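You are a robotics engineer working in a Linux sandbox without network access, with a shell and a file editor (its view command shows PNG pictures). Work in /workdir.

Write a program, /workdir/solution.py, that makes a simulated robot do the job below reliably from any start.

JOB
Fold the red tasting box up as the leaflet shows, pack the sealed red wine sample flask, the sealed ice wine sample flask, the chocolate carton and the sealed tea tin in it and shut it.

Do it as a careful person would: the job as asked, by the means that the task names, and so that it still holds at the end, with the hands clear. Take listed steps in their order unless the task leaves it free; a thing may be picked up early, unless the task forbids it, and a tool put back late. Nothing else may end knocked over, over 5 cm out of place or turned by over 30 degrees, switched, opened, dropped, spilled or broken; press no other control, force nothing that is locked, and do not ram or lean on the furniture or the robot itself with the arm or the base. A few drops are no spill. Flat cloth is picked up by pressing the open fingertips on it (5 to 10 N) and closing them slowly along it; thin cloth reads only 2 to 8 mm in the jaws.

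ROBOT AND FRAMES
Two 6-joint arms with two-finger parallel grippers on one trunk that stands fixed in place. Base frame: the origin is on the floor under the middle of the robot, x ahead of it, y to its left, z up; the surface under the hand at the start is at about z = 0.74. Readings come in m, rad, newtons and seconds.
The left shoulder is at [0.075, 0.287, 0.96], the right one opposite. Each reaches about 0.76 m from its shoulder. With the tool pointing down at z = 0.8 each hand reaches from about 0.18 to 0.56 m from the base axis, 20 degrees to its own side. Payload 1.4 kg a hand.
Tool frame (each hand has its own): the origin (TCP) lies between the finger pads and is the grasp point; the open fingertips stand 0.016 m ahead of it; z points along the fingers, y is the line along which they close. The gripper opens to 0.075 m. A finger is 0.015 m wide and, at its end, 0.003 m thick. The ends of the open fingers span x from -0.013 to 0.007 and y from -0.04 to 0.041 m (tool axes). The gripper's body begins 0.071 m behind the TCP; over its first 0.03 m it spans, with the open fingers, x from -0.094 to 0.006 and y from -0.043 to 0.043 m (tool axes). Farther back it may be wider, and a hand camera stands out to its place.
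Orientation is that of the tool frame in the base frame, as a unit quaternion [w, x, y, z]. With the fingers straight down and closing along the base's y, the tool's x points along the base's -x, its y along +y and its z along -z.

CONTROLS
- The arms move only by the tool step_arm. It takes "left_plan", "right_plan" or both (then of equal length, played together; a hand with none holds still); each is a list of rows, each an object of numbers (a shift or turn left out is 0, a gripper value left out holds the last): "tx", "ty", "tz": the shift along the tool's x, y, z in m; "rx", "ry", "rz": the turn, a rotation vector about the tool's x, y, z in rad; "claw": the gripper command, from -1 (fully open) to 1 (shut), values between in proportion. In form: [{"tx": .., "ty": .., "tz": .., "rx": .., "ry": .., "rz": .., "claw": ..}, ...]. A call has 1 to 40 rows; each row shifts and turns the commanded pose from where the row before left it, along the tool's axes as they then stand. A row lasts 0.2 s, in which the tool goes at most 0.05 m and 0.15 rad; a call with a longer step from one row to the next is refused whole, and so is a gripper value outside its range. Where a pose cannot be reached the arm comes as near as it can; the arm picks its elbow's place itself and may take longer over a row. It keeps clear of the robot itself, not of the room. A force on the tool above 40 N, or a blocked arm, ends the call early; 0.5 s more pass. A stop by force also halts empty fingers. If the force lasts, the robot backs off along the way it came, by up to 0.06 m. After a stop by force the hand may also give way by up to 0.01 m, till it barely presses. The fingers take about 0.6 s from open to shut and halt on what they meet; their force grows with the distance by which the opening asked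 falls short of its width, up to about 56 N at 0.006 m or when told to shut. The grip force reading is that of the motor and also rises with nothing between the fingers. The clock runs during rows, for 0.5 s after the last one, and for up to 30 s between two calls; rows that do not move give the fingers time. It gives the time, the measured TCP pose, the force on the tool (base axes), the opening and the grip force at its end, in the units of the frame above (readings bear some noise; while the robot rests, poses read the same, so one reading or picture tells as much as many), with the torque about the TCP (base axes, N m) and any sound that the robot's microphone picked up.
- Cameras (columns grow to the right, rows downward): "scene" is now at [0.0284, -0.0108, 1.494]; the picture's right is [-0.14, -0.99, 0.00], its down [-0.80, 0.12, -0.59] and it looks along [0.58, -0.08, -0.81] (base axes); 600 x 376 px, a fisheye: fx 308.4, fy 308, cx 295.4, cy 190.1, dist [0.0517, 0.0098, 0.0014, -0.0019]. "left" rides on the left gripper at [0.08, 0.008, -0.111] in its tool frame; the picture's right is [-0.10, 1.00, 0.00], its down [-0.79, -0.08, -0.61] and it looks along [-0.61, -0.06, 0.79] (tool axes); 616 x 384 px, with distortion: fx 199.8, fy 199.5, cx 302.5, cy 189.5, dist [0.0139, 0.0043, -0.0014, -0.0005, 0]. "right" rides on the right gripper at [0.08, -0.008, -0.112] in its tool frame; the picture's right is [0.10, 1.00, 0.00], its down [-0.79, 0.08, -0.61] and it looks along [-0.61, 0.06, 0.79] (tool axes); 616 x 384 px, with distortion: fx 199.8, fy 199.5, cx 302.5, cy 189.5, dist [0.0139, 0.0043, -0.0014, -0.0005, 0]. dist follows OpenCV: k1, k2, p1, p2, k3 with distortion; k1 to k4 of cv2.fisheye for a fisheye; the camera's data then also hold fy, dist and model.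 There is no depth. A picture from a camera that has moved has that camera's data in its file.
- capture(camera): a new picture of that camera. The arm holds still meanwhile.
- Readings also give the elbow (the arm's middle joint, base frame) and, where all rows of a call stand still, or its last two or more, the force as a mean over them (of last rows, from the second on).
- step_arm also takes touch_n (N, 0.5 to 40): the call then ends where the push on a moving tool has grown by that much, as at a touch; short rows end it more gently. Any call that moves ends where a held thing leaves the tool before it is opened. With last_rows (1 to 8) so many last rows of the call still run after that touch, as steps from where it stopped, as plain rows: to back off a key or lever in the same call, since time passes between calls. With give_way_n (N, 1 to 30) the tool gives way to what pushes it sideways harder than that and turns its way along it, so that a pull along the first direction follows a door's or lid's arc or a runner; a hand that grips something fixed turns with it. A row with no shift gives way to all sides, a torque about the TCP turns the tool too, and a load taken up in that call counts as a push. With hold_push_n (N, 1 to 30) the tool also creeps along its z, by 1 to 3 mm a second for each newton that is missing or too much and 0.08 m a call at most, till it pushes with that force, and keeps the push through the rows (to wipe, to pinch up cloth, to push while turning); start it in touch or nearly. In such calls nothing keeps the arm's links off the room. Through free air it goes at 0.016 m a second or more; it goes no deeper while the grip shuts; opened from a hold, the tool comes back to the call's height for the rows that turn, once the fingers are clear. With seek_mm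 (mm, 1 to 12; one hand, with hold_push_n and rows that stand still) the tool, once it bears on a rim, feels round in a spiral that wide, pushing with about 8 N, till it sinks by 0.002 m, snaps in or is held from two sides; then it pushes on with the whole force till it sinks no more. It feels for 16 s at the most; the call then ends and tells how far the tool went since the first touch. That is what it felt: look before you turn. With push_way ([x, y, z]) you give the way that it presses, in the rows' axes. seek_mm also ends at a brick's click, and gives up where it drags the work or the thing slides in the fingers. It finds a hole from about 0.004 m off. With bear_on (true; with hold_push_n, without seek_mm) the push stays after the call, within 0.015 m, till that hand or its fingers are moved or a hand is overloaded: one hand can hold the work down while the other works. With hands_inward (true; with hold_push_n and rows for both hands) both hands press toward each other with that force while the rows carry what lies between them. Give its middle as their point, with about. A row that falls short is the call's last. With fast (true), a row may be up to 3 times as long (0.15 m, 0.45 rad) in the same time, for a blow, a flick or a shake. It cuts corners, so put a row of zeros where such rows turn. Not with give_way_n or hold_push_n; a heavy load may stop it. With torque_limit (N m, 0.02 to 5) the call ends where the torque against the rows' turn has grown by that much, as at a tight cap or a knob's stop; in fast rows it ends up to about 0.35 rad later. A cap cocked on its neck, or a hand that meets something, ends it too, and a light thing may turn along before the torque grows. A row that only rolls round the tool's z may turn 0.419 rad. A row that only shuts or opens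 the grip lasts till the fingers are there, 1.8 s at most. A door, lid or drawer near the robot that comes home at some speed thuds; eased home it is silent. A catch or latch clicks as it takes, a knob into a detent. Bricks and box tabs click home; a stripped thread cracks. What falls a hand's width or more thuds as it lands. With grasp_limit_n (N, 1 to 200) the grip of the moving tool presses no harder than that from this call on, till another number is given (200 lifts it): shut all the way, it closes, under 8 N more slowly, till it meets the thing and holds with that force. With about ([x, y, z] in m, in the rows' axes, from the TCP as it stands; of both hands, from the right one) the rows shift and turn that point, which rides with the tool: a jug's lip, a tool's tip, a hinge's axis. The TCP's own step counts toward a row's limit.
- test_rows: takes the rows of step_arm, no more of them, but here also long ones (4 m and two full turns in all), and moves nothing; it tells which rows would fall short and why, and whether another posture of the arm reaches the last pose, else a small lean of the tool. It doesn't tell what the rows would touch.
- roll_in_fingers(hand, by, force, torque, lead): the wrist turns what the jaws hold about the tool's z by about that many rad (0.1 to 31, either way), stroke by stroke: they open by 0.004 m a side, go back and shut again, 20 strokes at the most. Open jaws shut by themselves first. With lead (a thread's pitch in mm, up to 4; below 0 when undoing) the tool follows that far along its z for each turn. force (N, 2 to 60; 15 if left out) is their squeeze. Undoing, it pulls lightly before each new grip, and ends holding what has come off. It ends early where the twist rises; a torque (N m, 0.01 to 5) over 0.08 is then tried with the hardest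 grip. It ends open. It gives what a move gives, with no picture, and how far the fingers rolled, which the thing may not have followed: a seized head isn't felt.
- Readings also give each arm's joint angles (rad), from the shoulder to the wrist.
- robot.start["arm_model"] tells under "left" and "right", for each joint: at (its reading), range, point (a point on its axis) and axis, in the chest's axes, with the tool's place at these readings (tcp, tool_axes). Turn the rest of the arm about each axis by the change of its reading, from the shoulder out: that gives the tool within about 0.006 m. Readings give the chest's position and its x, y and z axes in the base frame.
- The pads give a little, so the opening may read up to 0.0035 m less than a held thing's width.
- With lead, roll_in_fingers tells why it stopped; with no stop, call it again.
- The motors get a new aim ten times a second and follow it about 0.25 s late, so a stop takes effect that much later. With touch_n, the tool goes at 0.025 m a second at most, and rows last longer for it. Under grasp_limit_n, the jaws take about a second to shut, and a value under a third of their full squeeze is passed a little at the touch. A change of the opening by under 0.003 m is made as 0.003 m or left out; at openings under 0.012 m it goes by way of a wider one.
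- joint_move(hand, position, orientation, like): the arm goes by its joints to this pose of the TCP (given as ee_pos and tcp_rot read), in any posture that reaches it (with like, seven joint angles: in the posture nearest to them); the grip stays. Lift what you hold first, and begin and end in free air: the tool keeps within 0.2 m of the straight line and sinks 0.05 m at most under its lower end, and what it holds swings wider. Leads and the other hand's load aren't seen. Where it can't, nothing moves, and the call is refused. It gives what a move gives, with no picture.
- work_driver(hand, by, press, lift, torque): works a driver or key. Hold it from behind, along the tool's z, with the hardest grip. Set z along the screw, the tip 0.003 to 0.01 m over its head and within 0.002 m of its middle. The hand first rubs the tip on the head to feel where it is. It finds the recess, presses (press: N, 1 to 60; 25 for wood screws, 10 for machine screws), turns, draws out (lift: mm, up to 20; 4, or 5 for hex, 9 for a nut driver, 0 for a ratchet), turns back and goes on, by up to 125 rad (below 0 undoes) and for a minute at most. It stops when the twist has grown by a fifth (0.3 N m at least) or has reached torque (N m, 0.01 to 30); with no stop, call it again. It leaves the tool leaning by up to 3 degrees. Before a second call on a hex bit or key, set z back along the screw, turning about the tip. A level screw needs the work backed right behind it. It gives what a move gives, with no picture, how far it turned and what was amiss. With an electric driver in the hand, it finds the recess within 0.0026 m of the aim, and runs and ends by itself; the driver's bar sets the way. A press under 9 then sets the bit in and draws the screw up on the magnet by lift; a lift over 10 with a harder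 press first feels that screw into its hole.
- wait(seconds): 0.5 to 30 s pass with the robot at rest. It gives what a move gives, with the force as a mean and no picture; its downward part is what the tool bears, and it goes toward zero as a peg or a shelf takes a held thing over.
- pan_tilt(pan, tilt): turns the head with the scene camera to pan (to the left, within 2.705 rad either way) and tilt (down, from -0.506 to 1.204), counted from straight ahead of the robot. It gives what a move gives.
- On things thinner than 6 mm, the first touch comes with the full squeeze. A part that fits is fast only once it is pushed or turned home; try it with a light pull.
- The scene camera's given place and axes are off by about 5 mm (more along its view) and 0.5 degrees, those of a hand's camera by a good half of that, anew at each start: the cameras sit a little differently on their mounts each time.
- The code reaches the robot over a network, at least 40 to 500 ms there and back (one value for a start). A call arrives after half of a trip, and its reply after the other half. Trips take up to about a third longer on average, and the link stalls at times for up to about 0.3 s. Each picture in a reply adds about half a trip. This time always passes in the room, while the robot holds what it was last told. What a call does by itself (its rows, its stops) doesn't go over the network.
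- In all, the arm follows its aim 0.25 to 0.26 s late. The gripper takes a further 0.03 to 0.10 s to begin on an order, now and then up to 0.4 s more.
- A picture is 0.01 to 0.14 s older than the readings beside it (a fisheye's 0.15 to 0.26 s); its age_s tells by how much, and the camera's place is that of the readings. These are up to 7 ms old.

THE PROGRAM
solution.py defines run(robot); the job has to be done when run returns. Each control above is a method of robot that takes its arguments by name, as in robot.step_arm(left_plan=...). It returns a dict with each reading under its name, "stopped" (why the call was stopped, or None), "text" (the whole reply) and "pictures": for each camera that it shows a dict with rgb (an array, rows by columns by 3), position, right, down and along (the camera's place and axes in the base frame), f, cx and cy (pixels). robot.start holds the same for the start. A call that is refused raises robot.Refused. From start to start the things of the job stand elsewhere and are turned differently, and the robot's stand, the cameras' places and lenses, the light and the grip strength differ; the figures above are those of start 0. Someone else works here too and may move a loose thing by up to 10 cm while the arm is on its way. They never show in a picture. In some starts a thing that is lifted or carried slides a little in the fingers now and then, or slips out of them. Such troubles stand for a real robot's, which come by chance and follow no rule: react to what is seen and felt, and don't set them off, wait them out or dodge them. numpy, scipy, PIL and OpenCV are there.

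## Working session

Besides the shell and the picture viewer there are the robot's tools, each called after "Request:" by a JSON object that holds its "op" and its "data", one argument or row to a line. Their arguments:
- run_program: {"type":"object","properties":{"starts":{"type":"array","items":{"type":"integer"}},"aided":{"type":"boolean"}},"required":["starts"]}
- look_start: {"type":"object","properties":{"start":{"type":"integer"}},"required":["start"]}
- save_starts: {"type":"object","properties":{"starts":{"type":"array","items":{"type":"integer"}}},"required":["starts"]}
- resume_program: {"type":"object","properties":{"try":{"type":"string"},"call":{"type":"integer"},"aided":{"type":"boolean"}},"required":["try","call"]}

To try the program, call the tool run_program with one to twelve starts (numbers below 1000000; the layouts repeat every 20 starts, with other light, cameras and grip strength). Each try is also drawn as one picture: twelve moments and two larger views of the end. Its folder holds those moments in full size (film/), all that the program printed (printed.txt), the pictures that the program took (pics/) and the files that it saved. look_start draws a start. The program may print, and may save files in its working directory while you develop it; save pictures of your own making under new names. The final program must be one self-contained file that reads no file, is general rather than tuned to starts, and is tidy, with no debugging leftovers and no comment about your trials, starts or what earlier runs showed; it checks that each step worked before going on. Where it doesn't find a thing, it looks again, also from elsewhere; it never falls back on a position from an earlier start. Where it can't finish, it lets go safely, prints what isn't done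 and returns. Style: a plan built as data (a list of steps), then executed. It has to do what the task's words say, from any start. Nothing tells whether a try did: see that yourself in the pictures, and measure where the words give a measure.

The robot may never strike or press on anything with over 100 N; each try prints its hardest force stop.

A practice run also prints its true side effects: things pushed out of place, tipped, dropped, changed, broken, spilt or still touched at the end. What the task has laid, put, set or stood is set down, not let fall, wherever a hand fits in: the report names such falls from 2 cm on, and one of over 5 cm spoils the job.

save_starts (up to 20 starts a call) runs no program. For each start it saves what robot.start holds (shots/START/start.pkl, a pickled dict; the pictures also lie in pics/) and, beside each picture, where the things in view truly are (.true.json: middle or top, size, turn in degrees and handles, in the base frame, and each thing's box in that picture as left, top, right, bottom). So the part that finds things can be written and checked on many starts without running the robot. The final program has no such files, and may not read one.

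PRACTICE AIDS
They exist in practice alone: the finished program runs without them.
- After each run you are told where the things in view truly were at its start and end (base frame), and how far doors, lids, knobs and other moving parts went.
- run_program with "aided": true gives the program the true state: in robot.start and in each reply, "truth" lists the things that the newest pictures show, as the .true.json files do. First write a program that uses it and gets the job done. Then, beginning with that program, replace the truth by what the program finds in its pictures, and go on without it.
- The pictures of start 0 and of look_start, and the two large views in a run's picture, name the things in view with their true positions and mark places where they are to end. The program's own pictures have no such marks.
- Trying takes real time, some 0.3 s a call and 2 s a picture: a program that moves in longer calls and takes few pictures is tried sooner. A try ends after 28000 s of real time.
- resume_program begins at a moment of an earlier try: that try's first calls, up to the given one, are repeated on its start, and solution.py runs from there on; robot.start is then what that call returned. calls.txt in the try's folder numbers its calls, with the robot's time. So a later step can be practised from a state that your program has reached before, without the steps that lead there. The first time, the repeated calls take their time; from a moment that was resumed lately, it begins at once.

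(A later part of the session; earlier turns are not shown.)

```bash
cd /workdir; cat src/d_see.py
```

```text
# ---------------------------------------------------------------- seeing the box

class View:
    """A picture with its camera's place and axes in the box frame."""

    def __init__(self, picture, eye, axes, box):
        self.picture, self.eye, self.axes, self.box = picture, eye, axes, box

    def project(self, points):
        lens, k = self.picture, self.picture['dist']
        x, y, z = np.moveaxis((points - self.eye) @ self.axes, -1, 0)
        if lens['model'] == 'fisheye':
            r = np.hypot(x, y) + 1e-9
            angle = np.arctan2(r, z)
            scale = angle * np.polyval([k[3], k[2], k[1], k[0], 1], angle ** 2) / r
            x, y = x * scale, y * scale
        else:
            z = np.maximum(z, 0.3 * np.hypot(x, y) + 1e-6)
            a, b = x / z, y / z
            r2 = a * a + b * b
            scale = np.polyval([k[4], k[1], k[0], 1], r2)
            x = a * scale + 2 * k[2] * a * b + k[3] * (r2 + 2 * a * a)
            y = b * scale + k[2] * (r2 + 2 * b * b) + 2 * k[3] * a * b
        return np.stack([lens['f'] * x + lens['cx'], lens['fy'] * y + lens['cy']], -1)

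    def shows(self, points, balls):
        """Which points are in the picture, and neither behind the robot's shelf nor behind these balls."""
        height, width = self.picture['rgb'].shape[:2]
        pixels = self.project(points)
        shown = (pixels > 4).all(-1) & (pixels < [width - 5, height - 5]).all(-1)
        rays = points - self.eye
        reach = np.linalg.norm(rays, axis=-1)
        origin, axes = self.box
        to_shelf = vec(SHELF_X + 10, 0, SHELF_Z) - origin - axes @ self.eye
        if to_shelf[0] > 0:
            shown &= rays @ (np.cross(to_shelf, V) @ axes) > 0
        for middle, radius in zip(balls[:, :3] - self.eye, 1.15 * balls[:, 3] + 2):
            along = rays @ middle / reach
            shown &= (middle @ middle - along ** 2 > radius ** 2) | (along < 0) | (middle @ middle < 45 ** 2)
        return shown


def sample(image, pixels):
    flat = np.clip(pixels, -10, 2000).astype(np.float32)
    return cv2.remap(image, flat[..., 0], flat[..., 1], cv2.INTER_LINEAR, borderMode=cv2.BORDER_REPLICATE)


def redness(rgb):
    """Grows with the share of red card in a pixel; wood, cut edges and the robot give next to none."""
    return np.maximum(rgb[..., 0] - 1.3 * rgb[..., 1], 0)


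def is_card(rgb):
    red, green, blue = np.moveaxis(rgb, -1, 0)
    return (green < 0.56 * red) & (green - blue < 0.3 * (red - blue)) & (red > 35)


def find_edges(rgb, pixels, normals, against_card, radius):
    """Look along the normals for the end of the red card, or for its cut edge where more card lies behind it.
    Gives where one was found and how far out."""
    steps = np.arange(-radius - 2.5, radius + 2.6, 0.5)
    colours = sample(rgb, pixels[:, None] + steps[:, None] * normals[:, None])
    red, card = redness(colours), is_card(colours)
    inner, outer = card[:, :-10], card[:, 10:]
    fall = red[:, 4:-6] - red[:, 6:-4]
    dip = np.minimum(red[:, 1:-9], red[:, 9:-1]) - red[:, 5:-5]
    strength = np.maximum(np.where(against_card[:, None], dip, fall), 0)
    score = strength * (inner & (outer == against_card[:, None])) / (red[:, :-10] + 20)
    rows, best = np.arange(len(pixels)), score.argmax(1)
    near = np.clip(best[:, None] + np.arange(-3, 4), 0, score.shape[1] - 1)
    weights = strength[rows[:, None], near] + 1e-6
    return score[rows, best] > 0.12, (steps[5:-5][near] * weights).sum(1) / weights.sum(1)


class Belief:
    """A Kalman filter over the errors of arms and cameras, the box's place and the angles of its creases."""

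    ERRORS = {'left': slice(0, 24), 'right': slice(24, 48), 'scene': slice(48, 54)}
    JITTER, PLACE, ANGLES = slice(54, 60), slice(60, 63), slice(63, None)

    def __init__(self, arms):
        self.arms = arms
        spread = np.r_[ARM_SPREAD, ARM_SPREAD, [6] * 3, [0.01] * 3, np.ones(9), [0.3] * len(CREASES)]
        self.x, self.P = np.zeros(len(spread)), np.diag(spread ** 2)

    def assume(self, part, value, spread):
        """Start anew on a part of the state."""
        index = np.atleast_1d(np.arange(len(self.x))[part])
        self.x[index] = value
        self.P[index, :] = self.P[:, index] = 0
        self.P[index, index] = np.square(spread)

    def expect(self, crease, angle, spread=5):
        self.assume(self.ANGLES.start + CREASES.index(crease), angle, spread)

    def loosen(self, shift):
        """The box may have slid by about this much."""
        self.assume(self.PLACE, self.place, [shift, shift, shift / 2])

    @property
    def angles(self):
        return dict(zip(CREASES, self.x[self.ANGLES]))

    @property
    def place(self):
        """The box's x, y and yaw."""
        return self.x[self.PLACE].copy()

    @property
    def box(self):
        """Origin and axes of the box frame."""
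        x, y, yaw = self.place
        return vec(x, y, TABLE), turn(UP, yaw)

    def error(self, hand, q):
        """The pose as read, and the shift and turn from there to the true one."""
        tip, R, effects = self.arms[hand].error_effects(q)
        twist = effects[:, :18] @ self.x[self.ERRORS[hand]][:18]
        return tip, R, twist[:3], matrix(twist[3:])

    def tool(self, hand, q):
        """The true tip and tool axes."""
        tip, R, shift, twist = self.error(hand, q)
        return tip + shift, twist @ R

    def balls(self, hand, q, width):
        tip, _, shift, twist = self.error(hand, q)
        balls = self.arms[hand].balls(q, width)
        balls[:, :3] = (balls[:, :3] - tip) @ twist.T + tip + shift
        return balls

    def joints(self, hand, tip, R, q):
        """The joint readings near q at which the tool truly has this pose, and by how much they miss it."""
        for _ in range(2):
            shift, twist = self.error(hand, q)[2:]
            q, miss = self.arms[hand].solve(tip - shift, twist.T @ R, q)
        return q, miss

    def in_box(self, points):
        """Points or balls of the base frame, in the box frame."""
        origin, axes = self.box
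        points = np.array(points, float)
        points[..., :3] = (points[..., :3] - origin) @ axes
        return points

    def view(self, shot):
        """The shot as a View, and how its camera shifts and turns in the box frame with the state."""
        picture, camera = shot.picture, shot.camera
        eye = 1000 * np.array(picture['position'])
        pivot, _, effects = self.arms[camera].error_effects(shot.q[camera]) if camera in HANDS else (eye, 0, np.eye(6))
        H = np.zeros((6, len(self.x)))
        H[:, self.ERRORS[camera]], H[:, self.JITTER] = effects, np.eye(6)
        twist = H @ self.x
        lever = matrix(twist[3:]) @ (eye - pivot)
        origin, axes = self.box
        eye = pivot + twist[:3] + lever - origin
        H[:3] += np.cross(H[3:].T, lever).T
        H[:, self.PLACE] = -np.c_[np.eye(6)[:, :2], np.radians(np.r_[np.cross(UP, eye), UP])]
        camera_axes = np.array([picture[k] for k in ('right', 'down', 'along')]).T
        view = View(picture, eye @ axes, axes.T @ matrix(twist[3:]) @ camera_axes, self.box)
        return view, np.vstack([axes.T @ H[:3], axes.T @ H[3:]])

    def match(self, shot, radius):
        """Compare the rims that should show with the picture. Gives their panels, which were found, how many
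        pixels off, and how they move in the picture with the state."""
        view, H = self.view(shot)
        places = placed(self.angles)
        turns, shifts = (np.array(column)[RIM_PANEL] for column in zip(*places.values()))
        points, out = np.einsum('nij,nj->ni', turns, RIM) + shifts, np.einsum('nij,nj->ni', turns, RIM_OUT)
        face, reach = turns[:, :, 2], np.linalg.norm(points - view.eye, axis=1)
        rays = (points - view.eye) / reach[:, None]
        facing = (rays * face).sum(1)
        across = np.cross(np.cross(face, out), rays) * np.sign(facing)[:, None]
        across /= np.linalg.norm(across, axis=1)[:, None] + 1e-9
        pixel = (reach / view.picture['f'])[:, None]
        behind = [np.isfinite(first_hit(places, view.eye, points + across * (1 + n * pixel))) for n in (2, 5)]
        edge_shows = RIM_CUT & (-(rays * out).sum(1) * CARD > 0.4 * pixel[:, 0])
        use = (first_hit(places, view.eye, points) > 1 - 2 / reach) & (np.abs(facing) * 45 > 4 * pixel[:, 0])
        use &= (behind[0] == behind[1]) & (~behind[0] | (edge_shows & (points[:, 2] > 8)))
        use[use] = view.shows(points[use], self.in_box(shot.balls(self)))
        if not use.any():
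            return RIM_PANEL[use], use[use], np.zeros(0), np.zeros((0, len(self.x)))
        points = (points - face * (np.sign(facing) * ~behind[0] * CARD / 2)[:, None])[use]
        pixels = view.project(points)
        slopes = np.stack([view.project(points + 0.1 * axis) - pixels for axis in np.eye(3)], -1) / 0.1
        normals = np.einsum('nij,nj->ni', slopes, np.cross(face, out)[use]) @ [[0, 1], [-1, 0]]
        normals *= (np.sign(np.einsum('ni,nij,nj->n', normals, slopes, across[use]))
                    / np.linalg.norm(normals, axis=1))[:, None]
        found, off = find_edges(shot.rgb, pixels, normals, behind[0][use], radius)
        gain = np.einsum('ni,nij->nj', normals, slopes)
        J = -np.c_[gain, np.cross(points - view.eye, gain)] @ H
        for k, name in enumerate(CREASES):
            R, shift = places[name]
            swing = np.cross(R @ np.cross(PANELS[name].out, UP), points - R @ PANELS[name].hinge - shift)
            J[:, self.ANGLES.start + k] = np.radians((gain * swing).sum(1)) * MOVED_BY[RIM_PANEL[use], k]
        return RIM_PANEL[use], found, off, J

    def fit(self, shot, radius, guess):
        """Correct the state by a shot. Gives, for each panel, how many rim points should show and how many do."""
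        self.assume(self.JITTER, 0, [0.5] * 3 + [0.003 if shot.camera in HANDS else 0.0005] * 3)
        before, prior, self.x = self.x, np.linalg.inv(self.P), guess
        while True:
            panels, found, off, J = self.match(shot, round(radius))
            step = np.zeros(len(before))
            for scale in (radius / 2, radius / 4, radius / 6, radius / 6):
                weighted = J.T * (found / (1 + ((off - J @ step) / scale) ** 2))
                information = prior + weighted @ J
                step = np.linalg.solve(information, weighted @ off + prior @ (before - self.x))
            self.x = self.x + step
            if radius <= 3:
                break
            radius *= 0.65
        P = np.linalg.inv(information)
        self.P = (P + P.T) / 2
        agree = found & (np.abs(off - J @ step) < 1.3)
        return {name: (int((panels == k).sum()), int(agree[panels == k].sum())) for k, name in enumerate(PANELS)}

    def update(self, shot, radius, tries=8):
        """Fit a shot, from several first guesses if need be. A poor fit changes nothing and gives None."""
        x, P, best = self.x, self.P, (0, None)
        for guess in [x, *np.random.default_rng(0).multivariate_normal(x, P, tries - 1)]:
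            self.x, self.P = x.copy(), P.copy()
            counts = self.fit(shot, radius, guess)
            expected, seen = np.sum(list(counts.values()), 0)
            if seen / (expected + 10) > best[0]:
                best = (seen / (expected + 10), counts, self.x, self.P)
            if best[0] > 0.85:
                break
        counts, self.x, self.P = best[1:] if best[0] > 0.55 else (None, x, P)
        return counts

    def evidence(self, shots, angles):
        """How many more rim points the shots bear out than not, were the creases at these angles."""
        x, self.x = self.x, self.x.copy()
        self.x[self.ANGLES] = list({**self.angles, **angles}.values())
        found = np.concatenate([self.match(shot, 3)[1] for shot in shots])
        self.x = x
        return 2 * found.sum() - len(found)

    def search(self, shot, span, turns):
        """Move the box to where it covers the most red and the least else, within span and over these turns."""
        view, cell = self.view(shot)[0], 4
        half = 420 // cell
        ticks = cell * np.arange(-half - span // cell, half + span // cell + 1)
        ground = np.stack(np.meshgrid(ticks, ticks, [0.0], indexing='ij'), -1)[:, :, 0]
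        red = np.where(is_card(sample(shot.rgb, view.project(ground))), 1, -1)
        red = cv2.blur((red * view.shows(ground, self.in_box(shot.balls(self)))).astype(np.float32), (3, 3))
        axes, shifts = (np.array(column)[FACE_PANEL] for column in zip(*placed(self.angles).values()))
        best = (-np.inf,)
        for yaw in turns:
            rays = (np.einsum('nij,nj->ni', axes, FACE) + shifts) @ turn(UP, yaw).T - view.eye
            cells = np.round((view.eye - rays * view.eye[2] / rays[:, 2:])[:, :2] / cell).astype(int) + half
            shape = np.zeros((2 * half + 1,) * 2, np.float32)
            shape[tuple(np.clip(cells, 0, 2 * half).T)] = 1
            _, score, _, (column, row) = cv2.minMaxLoc(cv2.matchTemplate(red, shape / shape.sum(), cv2.TM_CCORR))
            best = max(best, (score, row - span // cell, column - span // cell, yaw))
        self.x[self.PLACE] += self.box[1] @ vec(best[1] * cell, best[2] * cell, best[3])
        self.loosen(10)


class Shot:
    """A picture with the joint readings and grip widths of its moment."""

    def __init__(self, camera, picture, q, widths):
        self.camera, self.picture, self.q, self.widths = camera, picture, q, widths
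        self.rgb = picture['rgb'].astype(np.float32)

    def balls(self, belief):
        return np.vstack([belief.balls(hand, self.q[hand], self.widths[hand]) for hand in HANDS])
```

```bash
cd /workdir; cat src/e_rig.py src/f_steps.py src/z_run.py
```

```text
# ---------------------------------------------------------------- moving

# Where the fingertips are to be in the base frame, the grip's width (None: as it is), and the force and torque
# with which they are to press there.
Aim = namedtuple('Aim', 'tip R width wrench')
NO_PUSH = np.zeros(6)


def blend(a, b, part):
    return Aim(a.tip + (b.tip - a.tip) * part, a.R @ matrix(rotvec(a.R.T @ b.R) * part),
               a.width + (b.width - a.width) * part, a.wrench + (b.wrench - a.wrench) * part)


def as_steps(command, rows):
    """Aims and their commands as rows of step_arm, each a step from the command before."""
    for aim, (tip, R) in rows:
        (last_tip, last_R), command = command, (tip, R)
        shift = (tip - last_tip - TIP * (R - last_R)[:, 2]) @ last_R / 1000
        values = [*shift, *rotvec(last_R.T @ R), np.clip(1 - 2 * aim.width / OPEN, -1, 1)]
        yield dict(zip(('tx', 'ty', 'tz', 'rx', 'ry', 'rz', 'claw'), map(float, values)))


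class Rig:
    """The robot, with what is known of its errors and of the box."""

    def __init__(self, robot):
        self.robot, self.reply = robot, robot.start
        self.arms = {h: Arm(robot.start['arm_model'][h], np.array(robot.start['chest position'])) for h in HANDS}
        self.belief = Belief(self.arms)
        self.bias = {h: np.zeros(6) for h in HANDS}
        self.command = {h: self.read(h) for h in HANDS}
        self.aim = {h: Aim(*self.tool(h), self.width(h), NO_PUSH) for h in HANDS}
        self.spots, self.course, self.clicks, self.load = {}, [], 0, {}

    def call(self, control, **arguments):
        reply = getattr(self.robot, control)(**arguments)
        if 'left_ee_pos' in reply:
            self.reply = reply
        self.clicks += (reply.get('heard') or '').count('click')
        return reply

    def read(self, hand):
        w, x, y, z = self.reply[hand + '_tcp_rot']
        R = Rotation.from_quat([x, y, z, w]).as_matrix()
        return 1000 * np.array(self.reply[hand + '_ee_pos']) + TIP * R[:, 2], R

    def q(self, hand):
        return self.arms[hand].solve(*self.read(hand), np.array(self.reply[hand + '_joint angles'])[JOINTS])[0]

    def width(self, hand):
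        return 1000 * self.reply[hand + '_gripper_width']

    def tool(self, hand):
        return self.belief.tool(hand, self.q(hand))

    def at(self, hand, point=(0, 0, 0)):
        """Where a point of the tool, given from the tip, truly is in the box frame."""
        tip, R = self.tool(hand)
        return self.belief.in_box(tip + R @ point)

    def pose(self, place, R, width=None, point=(0, 0, 0), force=(0, 0, 0)):
        """The Aim that puts a point of the tool at a place and presses there, all given in the box frame."""
        origin, axes = self.belief.box
        lever, force = axes @ R @ point, axes @ force
        return Aim(origin + axes @ place - lever, axes @ R, width, np.r_[force, np.cross(lever, force)])

    def stance(self, hand, q, aim):
        """The joints' command for an aim that they reach at q, and the arm's balls, both true and as commanded."""
        arm, width = self.arms[hand], aim.width or 0
        command = arm.pressing(q, aim.wrench) + self.bias[hand]
        return command, np.array([self.belief.balls(hand, q, width), arm.balls(command, width)])

    def route(self, paths, step, swing):
        """Cut the hands' paths into rows. Gives each hand's aims and commands, row by row."""
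        aims, q = dict(self.aim), {h: self.q(h) for h in HANDS}
        balls = {h: self.stance(h, q[h], aims[h])[1] for h in HANDS}
        least_gap = min(5, clearance(*balls.values()) - 3)
        rows = {h: [] for h in paths}
        for k in range(max(map(len, paths.values()))):
            goals = {h: path[min(k, len(path) - 1)] for h, path in paths.items()}
            goals = {h: g._replace(width=aims[h].width) if g.width is None else g for h, g in goals.items()}
            count = int(np.ceil(max(max(norm(g.tip - aims[h].tip) / step, norm(rotvec(aims[h].R.T @ g.R)) / swing,
                                        norm((g.wrench - aims[h].wrench)[:3]) / 2.5, 1) for h, g in goals.items())))
            for i in range(count):
                for h, goal in goals.items():
                    aim, arm = blend(aims[h], goal, (i + 1) / count), self.arms[h]
                    q[h], miss = self.belief.joints(h, aim.tip, aim.R, q[h])
                    command, balls[h] = self.stance(h, q[h], aim)
                    if miss > 1 or arm.room(command) < 0.012 or shelf_clearance(balls[h]) < 1:
                        raise OutOfReach(f'the {h} hand cannot reach {self.belief.in_box(aim.tip).round()}')
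                    rows[h].append((aim, arm.pose(command)[:2]))
                if clearance(*balls.values()) < least_gap:
                    raise OutOfReach('the hands would meet')
            aims.update(goals)
        return rows

    def go(self, paths, step=30, swing=0.11, slips=2, **options):
        """Take each hand through its list of aims, both in step, by at most step (mm) and swing (rad) a row.
        It goes on after a few stops for card that slides out from between the fingers."""
        rows = self.route(paths, step, swing)
        while any(rows.values()):
            plans = {h + '_plan': list(as_steps(self.command[h], rows[h][:40])) for h in rows}
            reply = self.call('step_arm', **plans, **options)
            cut = re.search(r'(?:stopped in|out of reach.*?) row (\d+)', reply['text'])
            done = int(cut[1]) if cut else 40
            for h in rows:
                (self.aim[h], self.command[h]), rows[h] = rows[h][:done][-1], rows[h][done:]
            if reply['stopped']:
                remainder = {h: [self.aim[h]] + [aim for aim, _ in rows.get(h, [])] for h in HANDS}
                for h in HANDS:
                    self.start_anew(h)
                if slips and not self.load and 'left the tool' in reply['stopped']:
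                    return self.go(remainder, step + 1, swing + 0.005, slips - 1, **options)
            if reply['stopped'] or 'out of reach' in reply['text']:
                raise Failed(f"a move was cut short ({reply['stopped'] or 'out of reach'})")

    def start_anew(self, hand):
        """The robot has taken the hand's present pose for its command."""
        self.command[hand], self.aim[hand] = self.read(hand), Aim(*self.tool(hand), self.aim[hand].width, NO_PUSH)

    def pin(self, hand):
        """Give the robot the hand's command outright, in case a row that fell short has left it elsewhere."""
        tip, R = self.command[hand]
        self.call('joint_move', hand=hand, position=list((tip - TIP * R[:, 2]) / 1000),
                  orientation=list(np.roll(Rotation.from_matrix(R).as_quat(), 1)), like=self.reply[hand + '_joint angles'])

    def settle(self, *hands, within=1.5, tries=2):
        """Work off what sag and friction leave between free hands and their aims."""
        for _ in range(tries):
            off = [h for h in hands if norm(self.tool(h)[0] - self.aim[h].tip) > within]
            if not off:
                return
            for h in off:
                q = self.q(h)
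                wanted = self.belief.joints(h, self.aim[h].tip, self.aim[h].R, q)[0]
                self.bias[h] = np.clip(self.bias[h] + 0.8 * (wanted - q), -0.04, 0.04)
            self.go({h: [self.aim[h]] for h in off})

    def wait(self, seconds):
        self.call('wait', seconds=seconds)

    def shoot(self, camera):
        picture = self.call('capture', camera=camera)['pictures'][camera]
        return Shot(camera, picture, {h: self.q(h) for h in HANDS}, {h: self.width(h) for h in HANDS})

    def learn(self, shot, radius=8):
        """Update the belief by a shot; the aims follow, so that the hands stay where they are."""
        q = {h: self.belief.joints(h, aim.tip, aim.R, self.q(h))[0] for h, aim in self.aim.items()}
        counts = self.belief.update(shot, radius)
        self.aim = {h: Aim(*self.belief.tool(h, q[h]), aim.width, aim.wrench) for h, aim in self.aim.items()}
        return counts

    def look(self, camera, radius=8):
        return self.learn(self.shoot(camera), radius)

    def check(self, hand, shift=3):
        """Take a fresh look at the box, which may have slid, with this hand's camera or else another."""
        self.belief.loosen(shift)
        if not any(self.look(camera, 10) for camera in (hand, OTHER[hand], 'scene')):
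            raise Failed('the box is not where it was')

    def posture(self, hand, aim):
        """The joint readings for an aim, the arm's balls there, and how freely it gets there (below 0: not at all)."""
        q, miss = self.belief.joints(hand, aim.tip, aim.R, self.arms[hand].posture(aim.tip, aim.R))
        balls = self.stance(hand, q, aim)[1]
        gap = min(shelf_clearance(balls), (balls[0, 2 * len(FINGER):] @ [0, 0, 1, -1]).min() - TABLE - 4)
        return q, balls, -miss if miss > 1 else min(300 * (self.arms[hand].room(q) - 0.05), 2 * gap - 8, 100 * (q[2] - 0.4))

    def lifted(self, hand, aim, height):
        """An aim without its push and at least this high over the table, leaning if only that gets it there."""
        aim = aim._replace(tip=vec(*aim.tip[:2], max(aim.tip[2], TABLE + height)), wrench=NO_PUSH)
        axis = np.cross(aim.tip - self.arms[hand].points[0], UP)
        leaning = (aim._replace(R=turn(axis / norm(axis), lean) @ aim.R) for lean in range(0, 31, 5))
        return next((a for a in leaning if self.posture(hand, a)[2] > 0), aim)

    def card_gap(self, hand, aim):
        """The gap between the card and a hand there, with the sample that it may hold."""
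        load = [np.r_[aim.tip + turn(UP, angle) @ U * 35, 9] for angle in range(0, 360, 45) if hand in self.load]
        return card_clearance(self.belief.angles, self.belief.in_box([*self.posture(hand, aim)[1][0], *load]))

    def over(self, hand, goal, height, start=None):
        """A path up to this height, or as much higher as the card needs, across as the joints take it, and down."""
        for level in range(height, 251, 30):
            ends = [self.lifted(hand, aim, level) for aim in (start or self.aim[hand], goal)]
            a, b = (self.posture(hand, aim)[0] for aim in ends)
            across = [self.lifted(hand, Aim(*self.belief.tool(hand, a + (b - a) * k / 9), goal.width, NO_PUSH), level - 10)
                      for k in range(1, 9)]
            if all(self.card_gap(hand, aim) > 14 for aim in across):
                break
        return [ends[0], across[2], across[5], ends[1], goal]

    def travel(self, goals, height=85):
        """Take the hands over the work to their goals: together, one after the other, or by way of their rests."""
        paths = {h: self.over(h, goal, height) for h, goal in goals.items()}
        choices = [paths] + [{h: path if h == first else path[:1] * 3 + path for h, path in paths.items()} for first in goals]
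        away = {h: self.over(h, rest(h), height) for h in goals}
        back = {h: self.over(h, goal, height, rest(h))[1:] for h, goal in goals.items()}
        for last in goals:
            choices.append({h: away[h] + away[h][-1:] * 3 + back[h] if h == last else path[:1] * 4 + path
                            for h, path in paths.items()})
        for choice in choices:
            try:
                return self.go(choice, step=40, swing=0.135)
            except OutOfReach as error:
                reason = error
        raise reason


def rest(hand):
    """Where a hand waits, out of the other one's way and out of the head camera's view of the box."""
    return Aim(vec(300, 430 * SIGN[hand], 930), down(-30 * SIGN[hand], -10), None, NO_PUSH)


# ---------------------------------------------------------------- getting ready

# Poses of the left hand (ahead of the box, to its side, height, yaw, pitch, roll) from which it looks at the blank.
LOOKOUTS = [(20, 170, 130, -45, -15, 0), (-30, 130, 70, 20, -25, 0), (90, 130, 60, -10, -5, -25),
            (30, 170, 60, -10, -15, 15), (20, 110, 60, -60, -35, 0), (-40, 140, 60, -90, -5, 20),
            (20, 140, 60, -100, -10, -12), (40, 140, 70, -135, -10, 15), (0, 150, 90, -60, -15, 0)]


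def park(rig, *hands, height=130):
    rig.travel({h: rest(h) for h in hands or HANDS}, height)


def calibrate(rig):
    """Find the blank, and learn from its outline where the hands truly are."""
    park(rig)
    rig.call('pan_tilt', pan=0, tilt=1.05)
    rig.wait(0.5)
    belief, shot = rig.belief, rig.shoot('scene')
    belief.assume(belief.PLACE, (400, 0, 0), 10)
    belief.search(shot, 240, range(-180, 180, 3))
    if not belief.update(shot, 8):
        raise Failed('the flat box is not to be seen')
    origin = np.clip(belief.box[0], (350, -70, TABLE), (400, 70, TABLE))
    fits = dict.fromkeys(HANDS, 0)
    for *place, yaw, pitch, roll in LOOKOUTS:
        try:
            rig.go({h: [Aim(origin + mirrored(h, place), mirrored(h, down(yaw, pitch, roll)), 0, NO_PUSH)] * 3
                    for h in HANDS}, swing=0.13)
        except OutOfReach:
            continue
        for h in HANDS:
            fits[h] += bool(rig.look(h, 28))
    if min(fits.values()) < 5:
        raise Failed("the hands' cameras do not make out the flat box")
    belief.table, belief.leaflet = survey_table(belief, shot)


def sight(rig, name, shot, near, span, lift=0, yaws=ALL_YAWS):
    """Look for a sample in a shot. If it is there, note the x and y of its body and the way its cap points."""
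    item = ITEMS[name]
    spot, score = find_item(rig.belief, shot, item, near, span, lift, yaws)
    rig.say('sight', name[:4], shot.camera, rig.belief.in_box(spot)[:2].round(), spot[2], round(score, 2), round(cap_evidence(rig.belief, shot, item, spot, lift), 2) if item.flask else '')  # dev
    rig.spots.pop(name, None)
    if score > 0.4:
        rig.spots[name] = spot + 180 * UP * (item.flask and cap_evidence(rig.belief, shot, item, spot, lift) < 0)
    return name in rig.spots


def middle(item, spot):
    """The middle of a sample, cap included, on the table."""
    return vec(*spot[:2], TABLE) + turn(UP, spot[2]) @ U * item.flask * CAP / 2


def footprint(item, spot):
    """Points round a sample, cap included, on the table."""
    half = vec(item.length + item.flask * CAP, item.width, 0) / 2 - item.corner * (U + V)
    rays = np.array([turn(UP, angle) @ U for angle in range(10, 360, 20)])
    return middle(item, spot) + (np.sign(rays) * half + item.corner * rays) @ turn(UP, spot[2]).T


def survey(rig):
    """Take the hands out of the way and find the box again with the head camera. Gives the shot."""
    park(rig)
    shot = rig.shoot('scene')
    rig.belief.loosen(5)
    if not rig.learn(shot):
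        rig.belief.search(shot, 140, range(-45, 46, 3))
        if not rig.learn(shot):
            raise Failed('the box does not look as it should')
    return shot


def locate(rig, name, shot):
    """Find a sample in a shot of the head camera, or else with its hand's camera from a few places over the table."""
    hand, origin = ITEMS[name].hand, rig.belief.box[0]
    if sight(rig, name, shot, (430, origin[1] + 200 * SIGN[hand]), 330):
        return
    for x, y in ((320, 0), (300, 240), (480, 240), (480, 0), (380, 400)):
        above = vec(x, origin[1] + y * SIGN[hand], TABLE)
        rig.travel({hand: rig.lifted(hand, Aim(above, down(), OPEN, NO_PUSH), 150)})
        if sight(rig, name, rig.shoot(hand), above - 40 * U, 150):
            return
    raise Failed(f'the {name} is nowhere to be seen')


def locate_all(rig):
    shot = survey(rig)
    for name in ITEMS:
        locate(rig, name, shot)


def measure(rig, *creases):
    """Look at the box with all cameras, and find the angles of these creases whatever they were thought to be."""
    origin = np.clip(rig.belief.box[0], (330, -100, TABLE), (420, 100, TABLE))
    rig.travel({h: Aim(origin + mirrored(h, (-30, 185, 100)), mirrored(h, down(-10)), 0, NO_PUSH) for h in HANDS}, 100)
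    belief, shots = rig.belief, [rig.shoot(camera) for camera in ('scene', *HANDS)]
    belief.loosen(4)
    for crease in {c for name in creases for c in lineage(name)} - set(creases):
        belief.expect(crease, belief.angles[crease], 4)
    rig.measured(creases)  # dev
    if not any([rig.learn(shot, 10) for shot in shots]):
        raise Failed('the box does not look as it should')
    rig.cheat()  # dev


# ---------------------------------------------------------------- making room

# Where the box is best folded (x, y, yaw), and what it and the fingers then take up of the table, in the box frame.
BENCH, MIDDLE = vec(375, 0, 0), vec(340, 0, 0)
ELBOW_ROOM = bounds(np.array([(u, s * v) for u, v in ((-190, 165), (-20, 185), (50, 185), (220, 158), (292, 105))
                              for s in (1, -1)]))


def relative(place, points):
    """Points of the base frame in the frame of a box at this place."""
    return (points - vec(*place[:2], TABLE)) @ turn(UP, place[2])


def sweep_gaps(course, points):
    """The gaps between some points and the flat blank, all along a course."""
    places = np.vstack([np.linspace(a, b, 6) for a, b in zip(course, course[1:])])
    return np.array([min(beyond(name, relative(place, points)).min() for name in PANELS) for place in places])


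def leaflet_gap(rig, place):
    """The gap between the leaflet and the flat blank at a place."""
    return away_from(rig.belief.leaflet, RIM[::3] @ turn(UP, place[2]).T + place).min()


def choose_bench(rig):
    """Choose where to fold the box and by what course to slide it there, clear of the leaflet and the flasks."""
    flasks = np.vstack([footprint(item, rig.spots[name]) for name, item in ITEMS.items() if item.flask])

    def cost(place):
        crowding = max(0, 12 - leaflet_gap(rig, place)) + max(0, -away_from(ELBOW_ROOM, relative(place, flasks)).min())
        return norm((place - BENCH) / [25, 70, 7]) ** 2 + crowding

    start = rig.belief.place
    bench = min(BENCH + np.mgrid[-40:21:5, -120:41:5, -9:10:3].reshape(3, -1).T, key=cost)

    def course(detour):
        return [start, (start + bench) / 2 + detour, bench]

    def ease(detour):
        return (np.minimum(sweep_gaps(course(detour), flasks), 6).sum() + 5 * min(leaflet_gap(rig, course(detour)[1]), 10)
                - norm(detour) / 10)

    rig.course = course(max(np.mgrid[-30:31:15, -60:1:15, 0:1].reshape(3, -1).T, key=ease))
    rig.say('course', *np.round(rig.course), 'cost', round(cost(bench), 1), 'gaps', sweep_gaps(rig.course, flasks).round()[[0, 2, 5, 8, 11]], round(leaflet_gap(rig, bench)))  # dev


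def room_beside(rig, points):
    """How far points lie from where the blank will slide and be folded."""
    return min(sweep_gaps(rig.course, points).min() - 10, away_from(ELBOW_ROOM, relative(rig.course[-1], points)).min())


def is_at(rig, place):
    return (np.abs(rig.belief.place - place) < [9, 7, 3]).all()


# ---------------------------------------------------------------- the job

def folded(crease, least):
    return lambda rig: rig.belief.angles[crease] >= least


def is_shut(rig):
    angles = rig.belief.angles
    return angles['back wall'] > 82 and angles['back wall'] + angles['lid'] > 176


TIPS_BACK = [(most, -52, lean, 240) for most in (85, 80) for lean in (96, 94)]
# A step: what it is for, what does it and with which arguments, and what tells that it is done (None: having run).
Step = namedtuple('Step', 'purpose act arguments done')
PLAN = [
    Step('find the flat box', calibrate, (), None),
    Step('find the samples', locate_all, (), None),
    Step('choose where to fold the box', choose_bench, (), None),
    *(Step(f'set the {name} aside', set_aside, (name,), partial(is_aside, name=name))
      for name, item in ITEMS.items() if not item.flask),
    Step('fold the right side up', raise_side, ('right',), folded('right side', 72)),
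    Step('slide the box into place', slide_to_bench, (), lambda rig: is_at(rig, rig.course[-1])),
    Step('find the samples again', locate_all, (), None),
    *(Step(f'take the {name} out of the way', set_aside, (name,), partial(is_aside, name=name)) for name in ITEMS),
    Step('fold the left side up', raise_side, ('left',), folded('left side', 72)),
    *(Step(f'fold the {h} {end} ear in', fold_ear, (h, end), folded(f'{h} {end} ear', 74))
      for h in HANDS for end in ('back', 'front')),
    Step('fold the front wall up', tip_tray, ('front wall', [(72, 15, 86, 400), (72, 22, 86, 400)], 200, 380), folded('front wall', 28)),
    Step('roll the inner wall over the ears', roll_front, ('left',), folded('inner wall', 80)),
    Step('press the tabs home', press_tabs, ('left',), lambda rig: rig.clicks >= 2),
    Step('fold the back wall up', tip_tray, ('back wall', TIPS_BACK, 12, 345), folded('back wall', 26)),
    *(Step(f'pack the {name}', pack, (name,), partial(is_packed, name=name)) for name in ITEMS),
    Step('bring the tray to the middle', slide, ([MIDDLE],), partial(is_at, place=MIDDLE)),
    *(Step(f'fold the {h} wing in', fold_lid_flap, (h, f'{h} wing', WING), folded(f'{h} wing', 85.5)) for h in HANDS),
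    Step('fold the tuck in', fold_lid_flap, ('right', 'tuck', TUCK), folded('tuck', 52)),
    Step('spread the sides', spread_sides, (), None),
    Step('shut the lid', shut_lid, ('left',), is_shut)]


def let_go(rig):
    """Put back a sample that is still held, stop pressing, open the fingers and lift both hands."""
    for hand, origin in rig.load.items():
        if rig.width(hand) > 15:
            rig.travel({hand: rig.lifted(hand, origin, 40)})
            rig.go({hand: [origin]}, step=12)
    rig.load = {}
    opened = {h: Aim(*rig.tool(h), min(rig.width(h) + 14, OPEN), NO_PUSH) for h in HANDS}
    rig.go({h: [aim] * 3 + [rig.lifted(h, aim, 85)] for h, aim in opened.items()}, step=15, grasp_limit_n=200)
    for hand in HANDS:
        rig.pin(hand)
    rig.show(*HANDS, tag='pinned')  # dev


def carry_out(rig, step, tries=5):
    """Work at a step till it is done. After a mishap, let go and take stock before trying again."""
    mishap = None
    for attempt in range(tries + 1):
        try:
            if mishap:
                let_go(rig)
                survey(rig)
                mishap = None
            if step.done and step.done(rig):
                return
            if attempt < tries:
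                rig.say(f'== #{rig.calls} {step.purpose} {attempt or ""}')  # dev
                step.act(rig, *step.arguments)
                if not step.done:
                    return
        except (Failed, rig.robot.Refused) as error:
            mishap = error
            rig.say(f'#{rig.calls} MISHAP {error}')  # dev
    raise Failed(mishap or f'{tries} tries did not do it')


def run(robot):
    rig = Rig(robot)
    for index, step in enumerate(PLAN):
        try:
            carry_out(rig, step)
        except Failed as error:
            print(f'Could not {step.purpose}: {error}.')
            print('Not done:', '; '.join(later.purpose for later in PLAN[index:]))
            for withdraw in (let_go, park):
                with suppress(Failed, robot.Refused):
                    withdraw(rig)
            return
    print('The box is folded, packed and shut.')
```

```bash
cd /workdir; cat src/g_fold.py
```

```text
# ---------------------------------------------------------------- folding

class Hold:
    """A fingertip that keeps the box down, at that one of some places and in that posture in which it has
    most room beside the other hand's work."""

    def __init__(self, rig, hand, places, work, force):
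        self.rig, self.hand = rig, hand
        busy = np.hstack([rig.posture(OTHER[hand], aim)[1] for aim in work])

        def room(choice):
            _, balls, free = rig.posture(hand, rig.pose(*choice, 0, force=force))
            arm = rig.belief.in_box(balls[0])
            return min(free, clearance(balls, busy), 3 * card_clearance(rig.belief.angles, arm[arm[:, 2] > 25]) - 10)

        choices = [(vec(*place, 2), mirrored(hand, turn(U, roll) @ down(yaw, pitch)))
                   for place in places for yaw in (20, -15, -50, -90, -125) for pitch in (0, -20, -35) for roll in (0, -25)]
        self.place, self.R = max(choices, key=room)
        rig.say('hold', self.place, self.R[:, 0], self.R[:, 2], round(room((self.place, self.R))))  # dev
        self.spot = rig.pose(self.place, self.R, 0)
        self.above = rig.pose(self.place + 10 * UP, self.R, 0)

    def take(self, force):
        self.spot = self.rig.pose(self.place, self.R, 0)
        self.rig.go({self.hand: [self.press(0), self.press(force)]}, step=8)

    def press(self, force, against=(0, 0, 0)):
        return self.spot._replace(wrench=np.r_[self.rig.belief.box[1] @ against - force * UP, 0, 0, 0])


class Side:
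    """A side that lies on the table, as worked on at this u and pitch with the flat back of its hand's shut fingers."""

    def __init__(self, rig, hand, u, pitch):
        self.rig, self.hand, self.name, self.length = rig, hand, hand + ' side', 51
        self.hinge, self.out, self.R = PANELS[self.name].hinge + u * U, PANELS[self.name].out, down(0, pitch)
        self.touch = vec(6 * (pitch < 0), -2 * SIGN[hand], 0)

    @property
    def angle(self):
        return self.rig.belief.angles[self.name]

    def ray(self, angle):
        return self.out * cos(angle) + UP * sin(angle)

    def leaning(self, place, lean, force=(0, 0, 0)):
        """The leading fingertip at a place given from the crease, the hand leaning over the side (below 0: away)."""
        return self.rig.pose(self.hinge + place, turn(np.cross(self.out, UP), lean) @ self.R, 0, self.touch, force)

    def pose(self, place, lean, force=(0, 0, 0)):
        """The same, with as nearly this lean as the arm can take."""
        aims = [self.leaning(place, lean + change, force) for change in sorted(range(-15, 16, 3), key=abs)]
        return next((aim for aim in aims if self.rig.posture(self.hand, aim)[2] > 4), aims[0])

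    def extremes(self):
        """The poses between which the work lies."""
        return [self.leaning(reach * self.ray(angle), lean, -push * self.ray(angle - 15))
                for reach, angle, lean, push in ((60, 0, -10, 0), (51, 52, 22, 9), (38, 145, -30, 0))]

    def room(self):
        return min(25, *(self.rig.posture(self.hand, aim)[2] for aim in self.extremes()))


def take_position(rig, side, hold):
    """Hold the box down with one hand, bring the other beside the side's edge and look."""
    beside = side.pose(side.out * (side.length + 10) + 10 * UP, 15)
    rig.travel({side.hand: beside, hold.hand: hold.above})
    rig.settle(*HANDS, within=2.5, tries=1)
    hold.take(12)
    rig.check(side.hand)


def prise(rig, side, hold, push=12):
    """Get a side's edge off the table: press on it toward the crease and take it up by friction."""
    out, length = side.out, side.length
    for _ in range(5):
        if side.angle > 9:
            return
        rig.go({side.hand: [side.pose(out * (length + 7) + 3 * UP, 15), side.pose(out * (length + 5), 15, -2 * UP),
                            side.pose(out * length, 15, -3 * out - 2 * UP), side.pose(out * length, 15, -push * out - 2 * UP)],
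                hold.hand: [hold.press(14)] * 3 + [hold.press(14, 0.7 * push * out)]}, step=5)
        arc = [(0, 1), (3, 1), (7, 1), (12, 1), (19, 1), (28, 0.95), (38, 0.9), (48, 0.8), (58, 0.6)]
        rig.go({side.hand: [side.pose(length * side.ray(a), 15 + 0.15 * a,
                                      min(2.5, 1 + 0.3 * a) * side.ray(a + 90) - push * part * side.ray(a)) for a, part in arc],
                hold.hand: [hold.press(14, 0.7 * push * part * cos(a) * out) for a, part in arc]}, step=20)
        rig.go({side.hand: [side.pose((length + 9) * side.ray(42), 15), side.pose(out * (length + 10) + 14 * UP, 15)],
                hold.hand: [hold.press(10)]})
        rig.belief.expect(side.name, 16, 12)
        rig.belief.loosen(2)
        rig.look(side.hand, 12)
        rig.look(hold.hand, 8)
        rig.tell('prise')  # dev
    raise Failed(f'the {side.name} does not come off the table')


def overfold(rig, side, hold, to, seconds):
    """Go under a raised side, bend it this far over and keep it there while the crease sets."""
    length, start = side.length, side.angle

    def under(angle, push):
        lean = np.interp(angle, [10, 50], [-10, -30])
        place = length * side.ray(angle) - 13 * side.ray(max(angle, 85 + lean))
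        return side.pose(vec(*place[:2], max(place[2], 0) + 1), lean, push * side.ray(min(angle + 90, max(angle + 90, 150))))

    first = under(start, 0)
    path = [first._replace(tip=first.tip + rig.belief.box[1] @ side.out * 9)]
    path += [under(a, np.interp(a, [start, start + 25], [1, 2.5])) for a in np.linspace(start, to, 10)]
    rig.go({side.hand: path + [under(to, 4)], hold.hand: [hold.press(10)]}, step=13)
    rig.wait(seconds)
    rig.go({side.hand: [side.pose((length - 10) * side.ray(a), -30) for a in (to - 25, 100, 60)]}, step=20)
    rig.belief.expect(side.name, 0.6 * to, 8)


def raise_side(rig, hand):
    s = SIGN[hand]
    side = max((Side(rig, hand, *way) for way in ((0, 0), (-25, 0), (25, 0), (40, 0), (-40, 0), (-30, -12))), key=Side.room)
    rig.say('side', side.hinge, side.touch, round(side.room()))  # dev
    hold = Hold(rig, OTHER[hand], [(side.hinge[0] + 5, -v * s) for v in (38, 20)], side.extremes()[1:], 8 * side.out - 14 * UP)
    take_position(rig, side, hold)
    prise(rig, side, hold)
    overfold(rig, side, hold, 143, 6)
    measure(rig, side.name)
    rig.tell('side')  # dev


def pinching(direction, flip):
    """Tool axes, as on the flat blank, of fingers that pinch a panel and point this way along it."""
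    along = vec(cos(direction), sin(direction), 0)
    return np.c_[np.cross(flip * UP, along), flip * UP, along]


def on_side(hand, angle, u, height, pitch):
    """The place and tool axes of a hand that pinches the side next to it, which stands at this angle."""
    s = SIGN[hand]
    R, shift = placed({hand + ' side': angle})[hand + ' side']
    return R @ vec(u, s * (106 + height), 0) + shift, R @ pinching(-s * (90 + pitch), -s)


def slide(rig, course, hand='right'):
    """Take the box by an upright side and slide it through some places."""
    def grip(pitch, place, width=0, height=31, lift=0):
        point, R = on_side(hand, rig.belief.angles[hand + ' side'], 0, height, pitch)
        return Aim(vec(*place[:2], TABLE + lift) + turn(UP, place[2]) @ point, turn(UP, place[2]) @ R, width, NO_PUSH)

    def room(pitch):
        return min(20, *(rig.posture(hand, grip(pitch, place, 24, 66))[2] for place in (rig.belief.place, *course)))

    pitch = max((0, -10, 10, -20, -30), key=room)
    rig.travel({hand: grip(pitch, rig.belief.place, 24, 66), OTHER[hand]: rest(OTHER[hand])})
    rig.check(hand)
    start, end = rig.belief.place, course[-1]
    rig.go({hand: [grip(pitch, start, 24, 56), grip(pitch, start, 24)]}, step=15)
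    rig.settle(hand, within=2.5, tries=1)
    rig.go({hand: [grip(pitch, start)] * 3 + [grip(pitch, place, lift=2) for place in course]}, step=12, swing=0.07)
    rig.settle(hand, within=3)
    rig.go({hand: [grip(pitch, end, 20)] * 3 + [grip(pitch, end, 20, 85)]})
    rig.belief.assume(Belief.PLACE, end, 1)
    rig.check(hand, 6)
    rig.tell('slid')  # dev


def slide_to_bench(rig):
    course, rig.course = rig.course[1:], rig.course[-1:] * 2
    slide(rig, course)


def fold_ear(rig, hand, end):
    """Pinch an ear and turn it in as far as the wrist goes. Its side is kept short of upright, or the ear would jam."""
    s, e, side, ear = SIGN[hand], {'front': -1, 'back': 1}[end], hand + ' side', f'{hand} {end} ear'
    start = rig.belief.angles[ear]

    def grip(way, angle, width=0, lift=0):
        R, shift = placed({side: min(rig.belief.angles[side], 84), ear: angle})[ear]
        return rig.pose(R @ vec(e * (92 if way[0] else 104), s * (133 + lift), 0) + shift, R @ turn(U, -90 * s) @ down(*way), width)

    def farthest(way):
        angle = start
        while angle < 150 and rig.posture(hand, grip(way, angle, 28 * (angle == start)))[2] > 0:
            angle += 3
        return angle - 3

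    way = max(((yaw, pitch) for pitch in (0, -8, 8, -16, 16, -24) for yaw in (0, 180)),
              key=lambda way: farthest(way) - abs(way[1]) / 2)
    most = farthest(way)
    rig.say(ear, way, most)  # dev
    stroke = [grip(way, a) for a in np.linspace(start, most, int((most - start) / 7) + 2)]
    hold = Hold(rig, OTHER[hand], [(190, -50 * s), (150, -85 * s), (-5, -55 * s)], stroke[::4], -6 * UP)
    rig.travel({hand: grip(way, start, 24, 32), hold.hand: hold.above})
    hold.take(6)
    rig.check(hand)
    rig.go({hand: [grip(way, start, 24, 20), grip(way, start, 24)]}, step=15)
    rig.settle(hand, within=2.5, tries=1)
    rig.go({hand: [grip(way, a) for a in [start] * 2 + [*np.arange(start, most, 7), most]]}, swing=0.135)
    rig.wait(5)
    back = 0.58 * most
    rig.go({hand: [grip(way, a) for a in np.arange(most, back, -7)] + [grip(way, back, 20)] * 3 + [grip(way, back, 20, 36)]}, swing=0.135)
    rig.belief.expect(ear, back, 8)
    measure(rig, ear)
    rig.tell(ear)  # dev


def tip_tray(rig, wall, ways, squeeze, end_x):
    """Take the tray by both sides and tip it onto a wall, so that the table folds that wall up. Of the ways to do it
    (how far, the hands' pitch and lean, the x at which the crease then lies) the first within reach is taken."""
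    hinge, out, x = PANELS[wall].hinge, PANELS[wall].out, rig.belief.box[0][0]

    def grip(hand, way, tilt, width=0, lift=0, push=0, base=0):
        most, pitch, lean, crease_x = way
        place, R = on_side(hand, rig.belief.angles[hand + ' side'] if width else lean, 25 * out[0], 31 + lift, pitch)
        tipped = turn(np.cross(UP, out), tilt)
        place = hinge + tipped @ (place - hinge)
        place[0] += base + (crease_x - x - hinge[0] - base) * (1 - cos(tilt)) / (1 - cos(most))
        return rig.pose(place, tipped @ R, width, force=-push * UP)

    def both(stages, **options):
        rig.go({h: [grip(h, way, *stage) for stage in stages] for h in HANDS}, **options)

    def room(way):
        stages = [(0, 24, 35), (0,), (way[0] / 2,), (way[0], 0, 0, 3), (0, 0, 0, 0, moved), (0, 20, 0, 0, moved)]
        postures = [[rig.posture(h, grip(h, way, *stage)) for h in HANDS] for stage in stages]
        return min(min(6, left[2], right[2], clearance(left[1], right[1]) - 7) for left, right in postures)

    moved = max(shift for shift in np.arange(end_x - x, -100, -2) if leaflet_gap(rig, rig.belief.place + shift * U) > 4)
    way = max(ways, key=room)
    angle = way[0]
    rig.say('tip', way, round(room(way)), round(moved))  # dev
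    rig.travel({h: grip(h, way, 0, 24, 35) for h in HANDS})
    rig.check('left')
    rig.look('right')
    both([(0, 24, 25), (0, 24)], step=15)
    rig.settle(*HANDS, within=2.5, tries=1)
    tilts = np.linspace(0, angle, 15)
    both([(0,)] * 3 + [(a, 0, 0, -0.5) for a in tilts] + [(angle, 0, 0, 3)], grasp_limit_n=squeeze)
    rig.wait(5)
    both([(a, 0, 0, 0, moved) for a in [*tilts[::-1], 0]] + [(0, 20, 0, 0, moved)] * 3)
    both([(0, 20, 40, 0, moved)], grasp_limit_n=200)
    rig.belief.x[Belief.PLACE] += rig.belief.box[1] @ U * moved
    rig.belief.expect(wall, 36, 6)
    measure(rig, wall)
    rig.tell(wall)  # dev


def roll_front(rig, hand):
    """Push the front wall up against a side that the other hand keeps upright, roll the inner wall over the ears
    with one finger while the other backs the front wall, and pinch the two together till the tabs are home."""
    s, v, other = SIGN[hand], 15 * SIGN[hand], OTHER[hand]
    R0 = mirrored(hand, down(-90, -15))
    ahead = np.sign(R0[0, 1]) * V

    def at(wall, roll, lean, width, push=0, off=2):
        R, shift = placed({'front wall': wall, 'wall top': roll / 2, 'inner wall': roll / 2})['inner wall']
        edge = R @ vec(-171.5, v, -off) + shift
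        aims = [rig.pose(edge + 15 * turn(V, max(wall + roll, 104 + angle)) @ U, turn(V, angle) @ R0, width,
                         ahead * width / 2, push * R[:, 2]) for angle in range(lean, lean + 31, 3)]
        return next((aim for aim in aims if rig.posture(hand, aim)[2] > 4), aims[0])

    def side(angle, width, lift=0, push=0):
        return rig.pose(*on_side(other, angle, 12, 29 + lift, 5), width, force=push * vec(0, s * 0.5, -1))

    wall, now = rig.belief.angles['front wall'], rig.belief.angles[other + ' side']
    stages = [(wall, 0, -5, 0, 0, 14), (wall, 0, -5, 0), (60, 8, -15, 0, 1), (80, 22, -20, 20, 1.5), (90, 35, -25, 44, 2), (92, 60, -25, 44, 3), (92, 90, -20, 44, 4),
              (91, 115, -10, 40, 4), (90, 140, 0, 32, 3)]
    rig.travel({hand: at(*stages[0]), other: side(now, 24, 35)}, 110)
    rig.go({other: [side(now, 24), side(now, 24), side(90, 0), side(90, 0), side(92, 0, 0, 6)]}, step=15)
    rig.belief.expect(other + ' side', 91, 2)
    rig.check(hand)

    def astride(z, width, lean=0, push=0):
        return rig.pose((-66, v, z), turn(V, lean) @ R0, width, -ahead * max(width, 6) / 2, -push * UP)

    rig.go({hand: [at(*stage) for stage in stages]}, step=12)
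    rig.go({hand: [astride(4, 26, 0, 10)]}, step=12)
    rig.go({hand: [astride(7, 24), astride(8, 14)]}, step=12)
    rig.go({hand: [astride(8, 0, -3), astride(8, 0, -8), astride(8, 0)]}, step=12)
    rig.wait(2)
    rig.go({hand: [rig.pose((-63, v, z), R0, 26) for z in (10, 10, 10, 75)], other: [side(90, 20)] * 3 + [side(90, 20, 40)]})
    for crease in ('front wall', 'wall top', 'inner wall', *(f'{h} {part}' for h in HANDS for part in ('side', 'front ear'))):
        rig.belief.expect(crease, 90, 1)
    rig.belief.loosen(4)
    rig.look(hand, 12)
    rig.look(other, 12)
    rig.tell('rolled')  # dev


def press_tabs(rig, hand):
    """Pinch the rolled wall lightly, which brings its tabs over their slots, and press it down till they click."""
    other, s = OTHER[hand], SIGN[hand]

    def pinch(z, width):
        return rig.pose((-63, 66 * s, z), mirrored(hand, down(-90, -15)), width)

    def press(z, force=0):
        return rig.pose((-62, -62 * s, z), turn(V, 8) @ mirrored(other, down(-10, 0, -8)), 0, force=-force * UP)

    rig.travel({hand: pinch(68, 30), other: press(66)})
    rig.check(other)
    rig.look(hand)
    rig.go({hand: [pinch(58, 30), pinch(12, 30)], other: [press(60)]}, step=15)
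    rig.settle(*HANDS)
    rig.go({hand: [pinch(12, 0)] * 2}, grasp_limit_n=8)
    rig.go({other: [press(53, 20)]})
    rig.go({hand: [pinch(12, 24)] * 2}, grasp_limit_n=200)
    for force in (24, 28):
        if rig.clicks < 2:
            rig.go({other: [press(53, force)]})
    rig.go({other: [press(53), press(85)], hand: [pinch(12, 24), pinch(80, 24)]})
```

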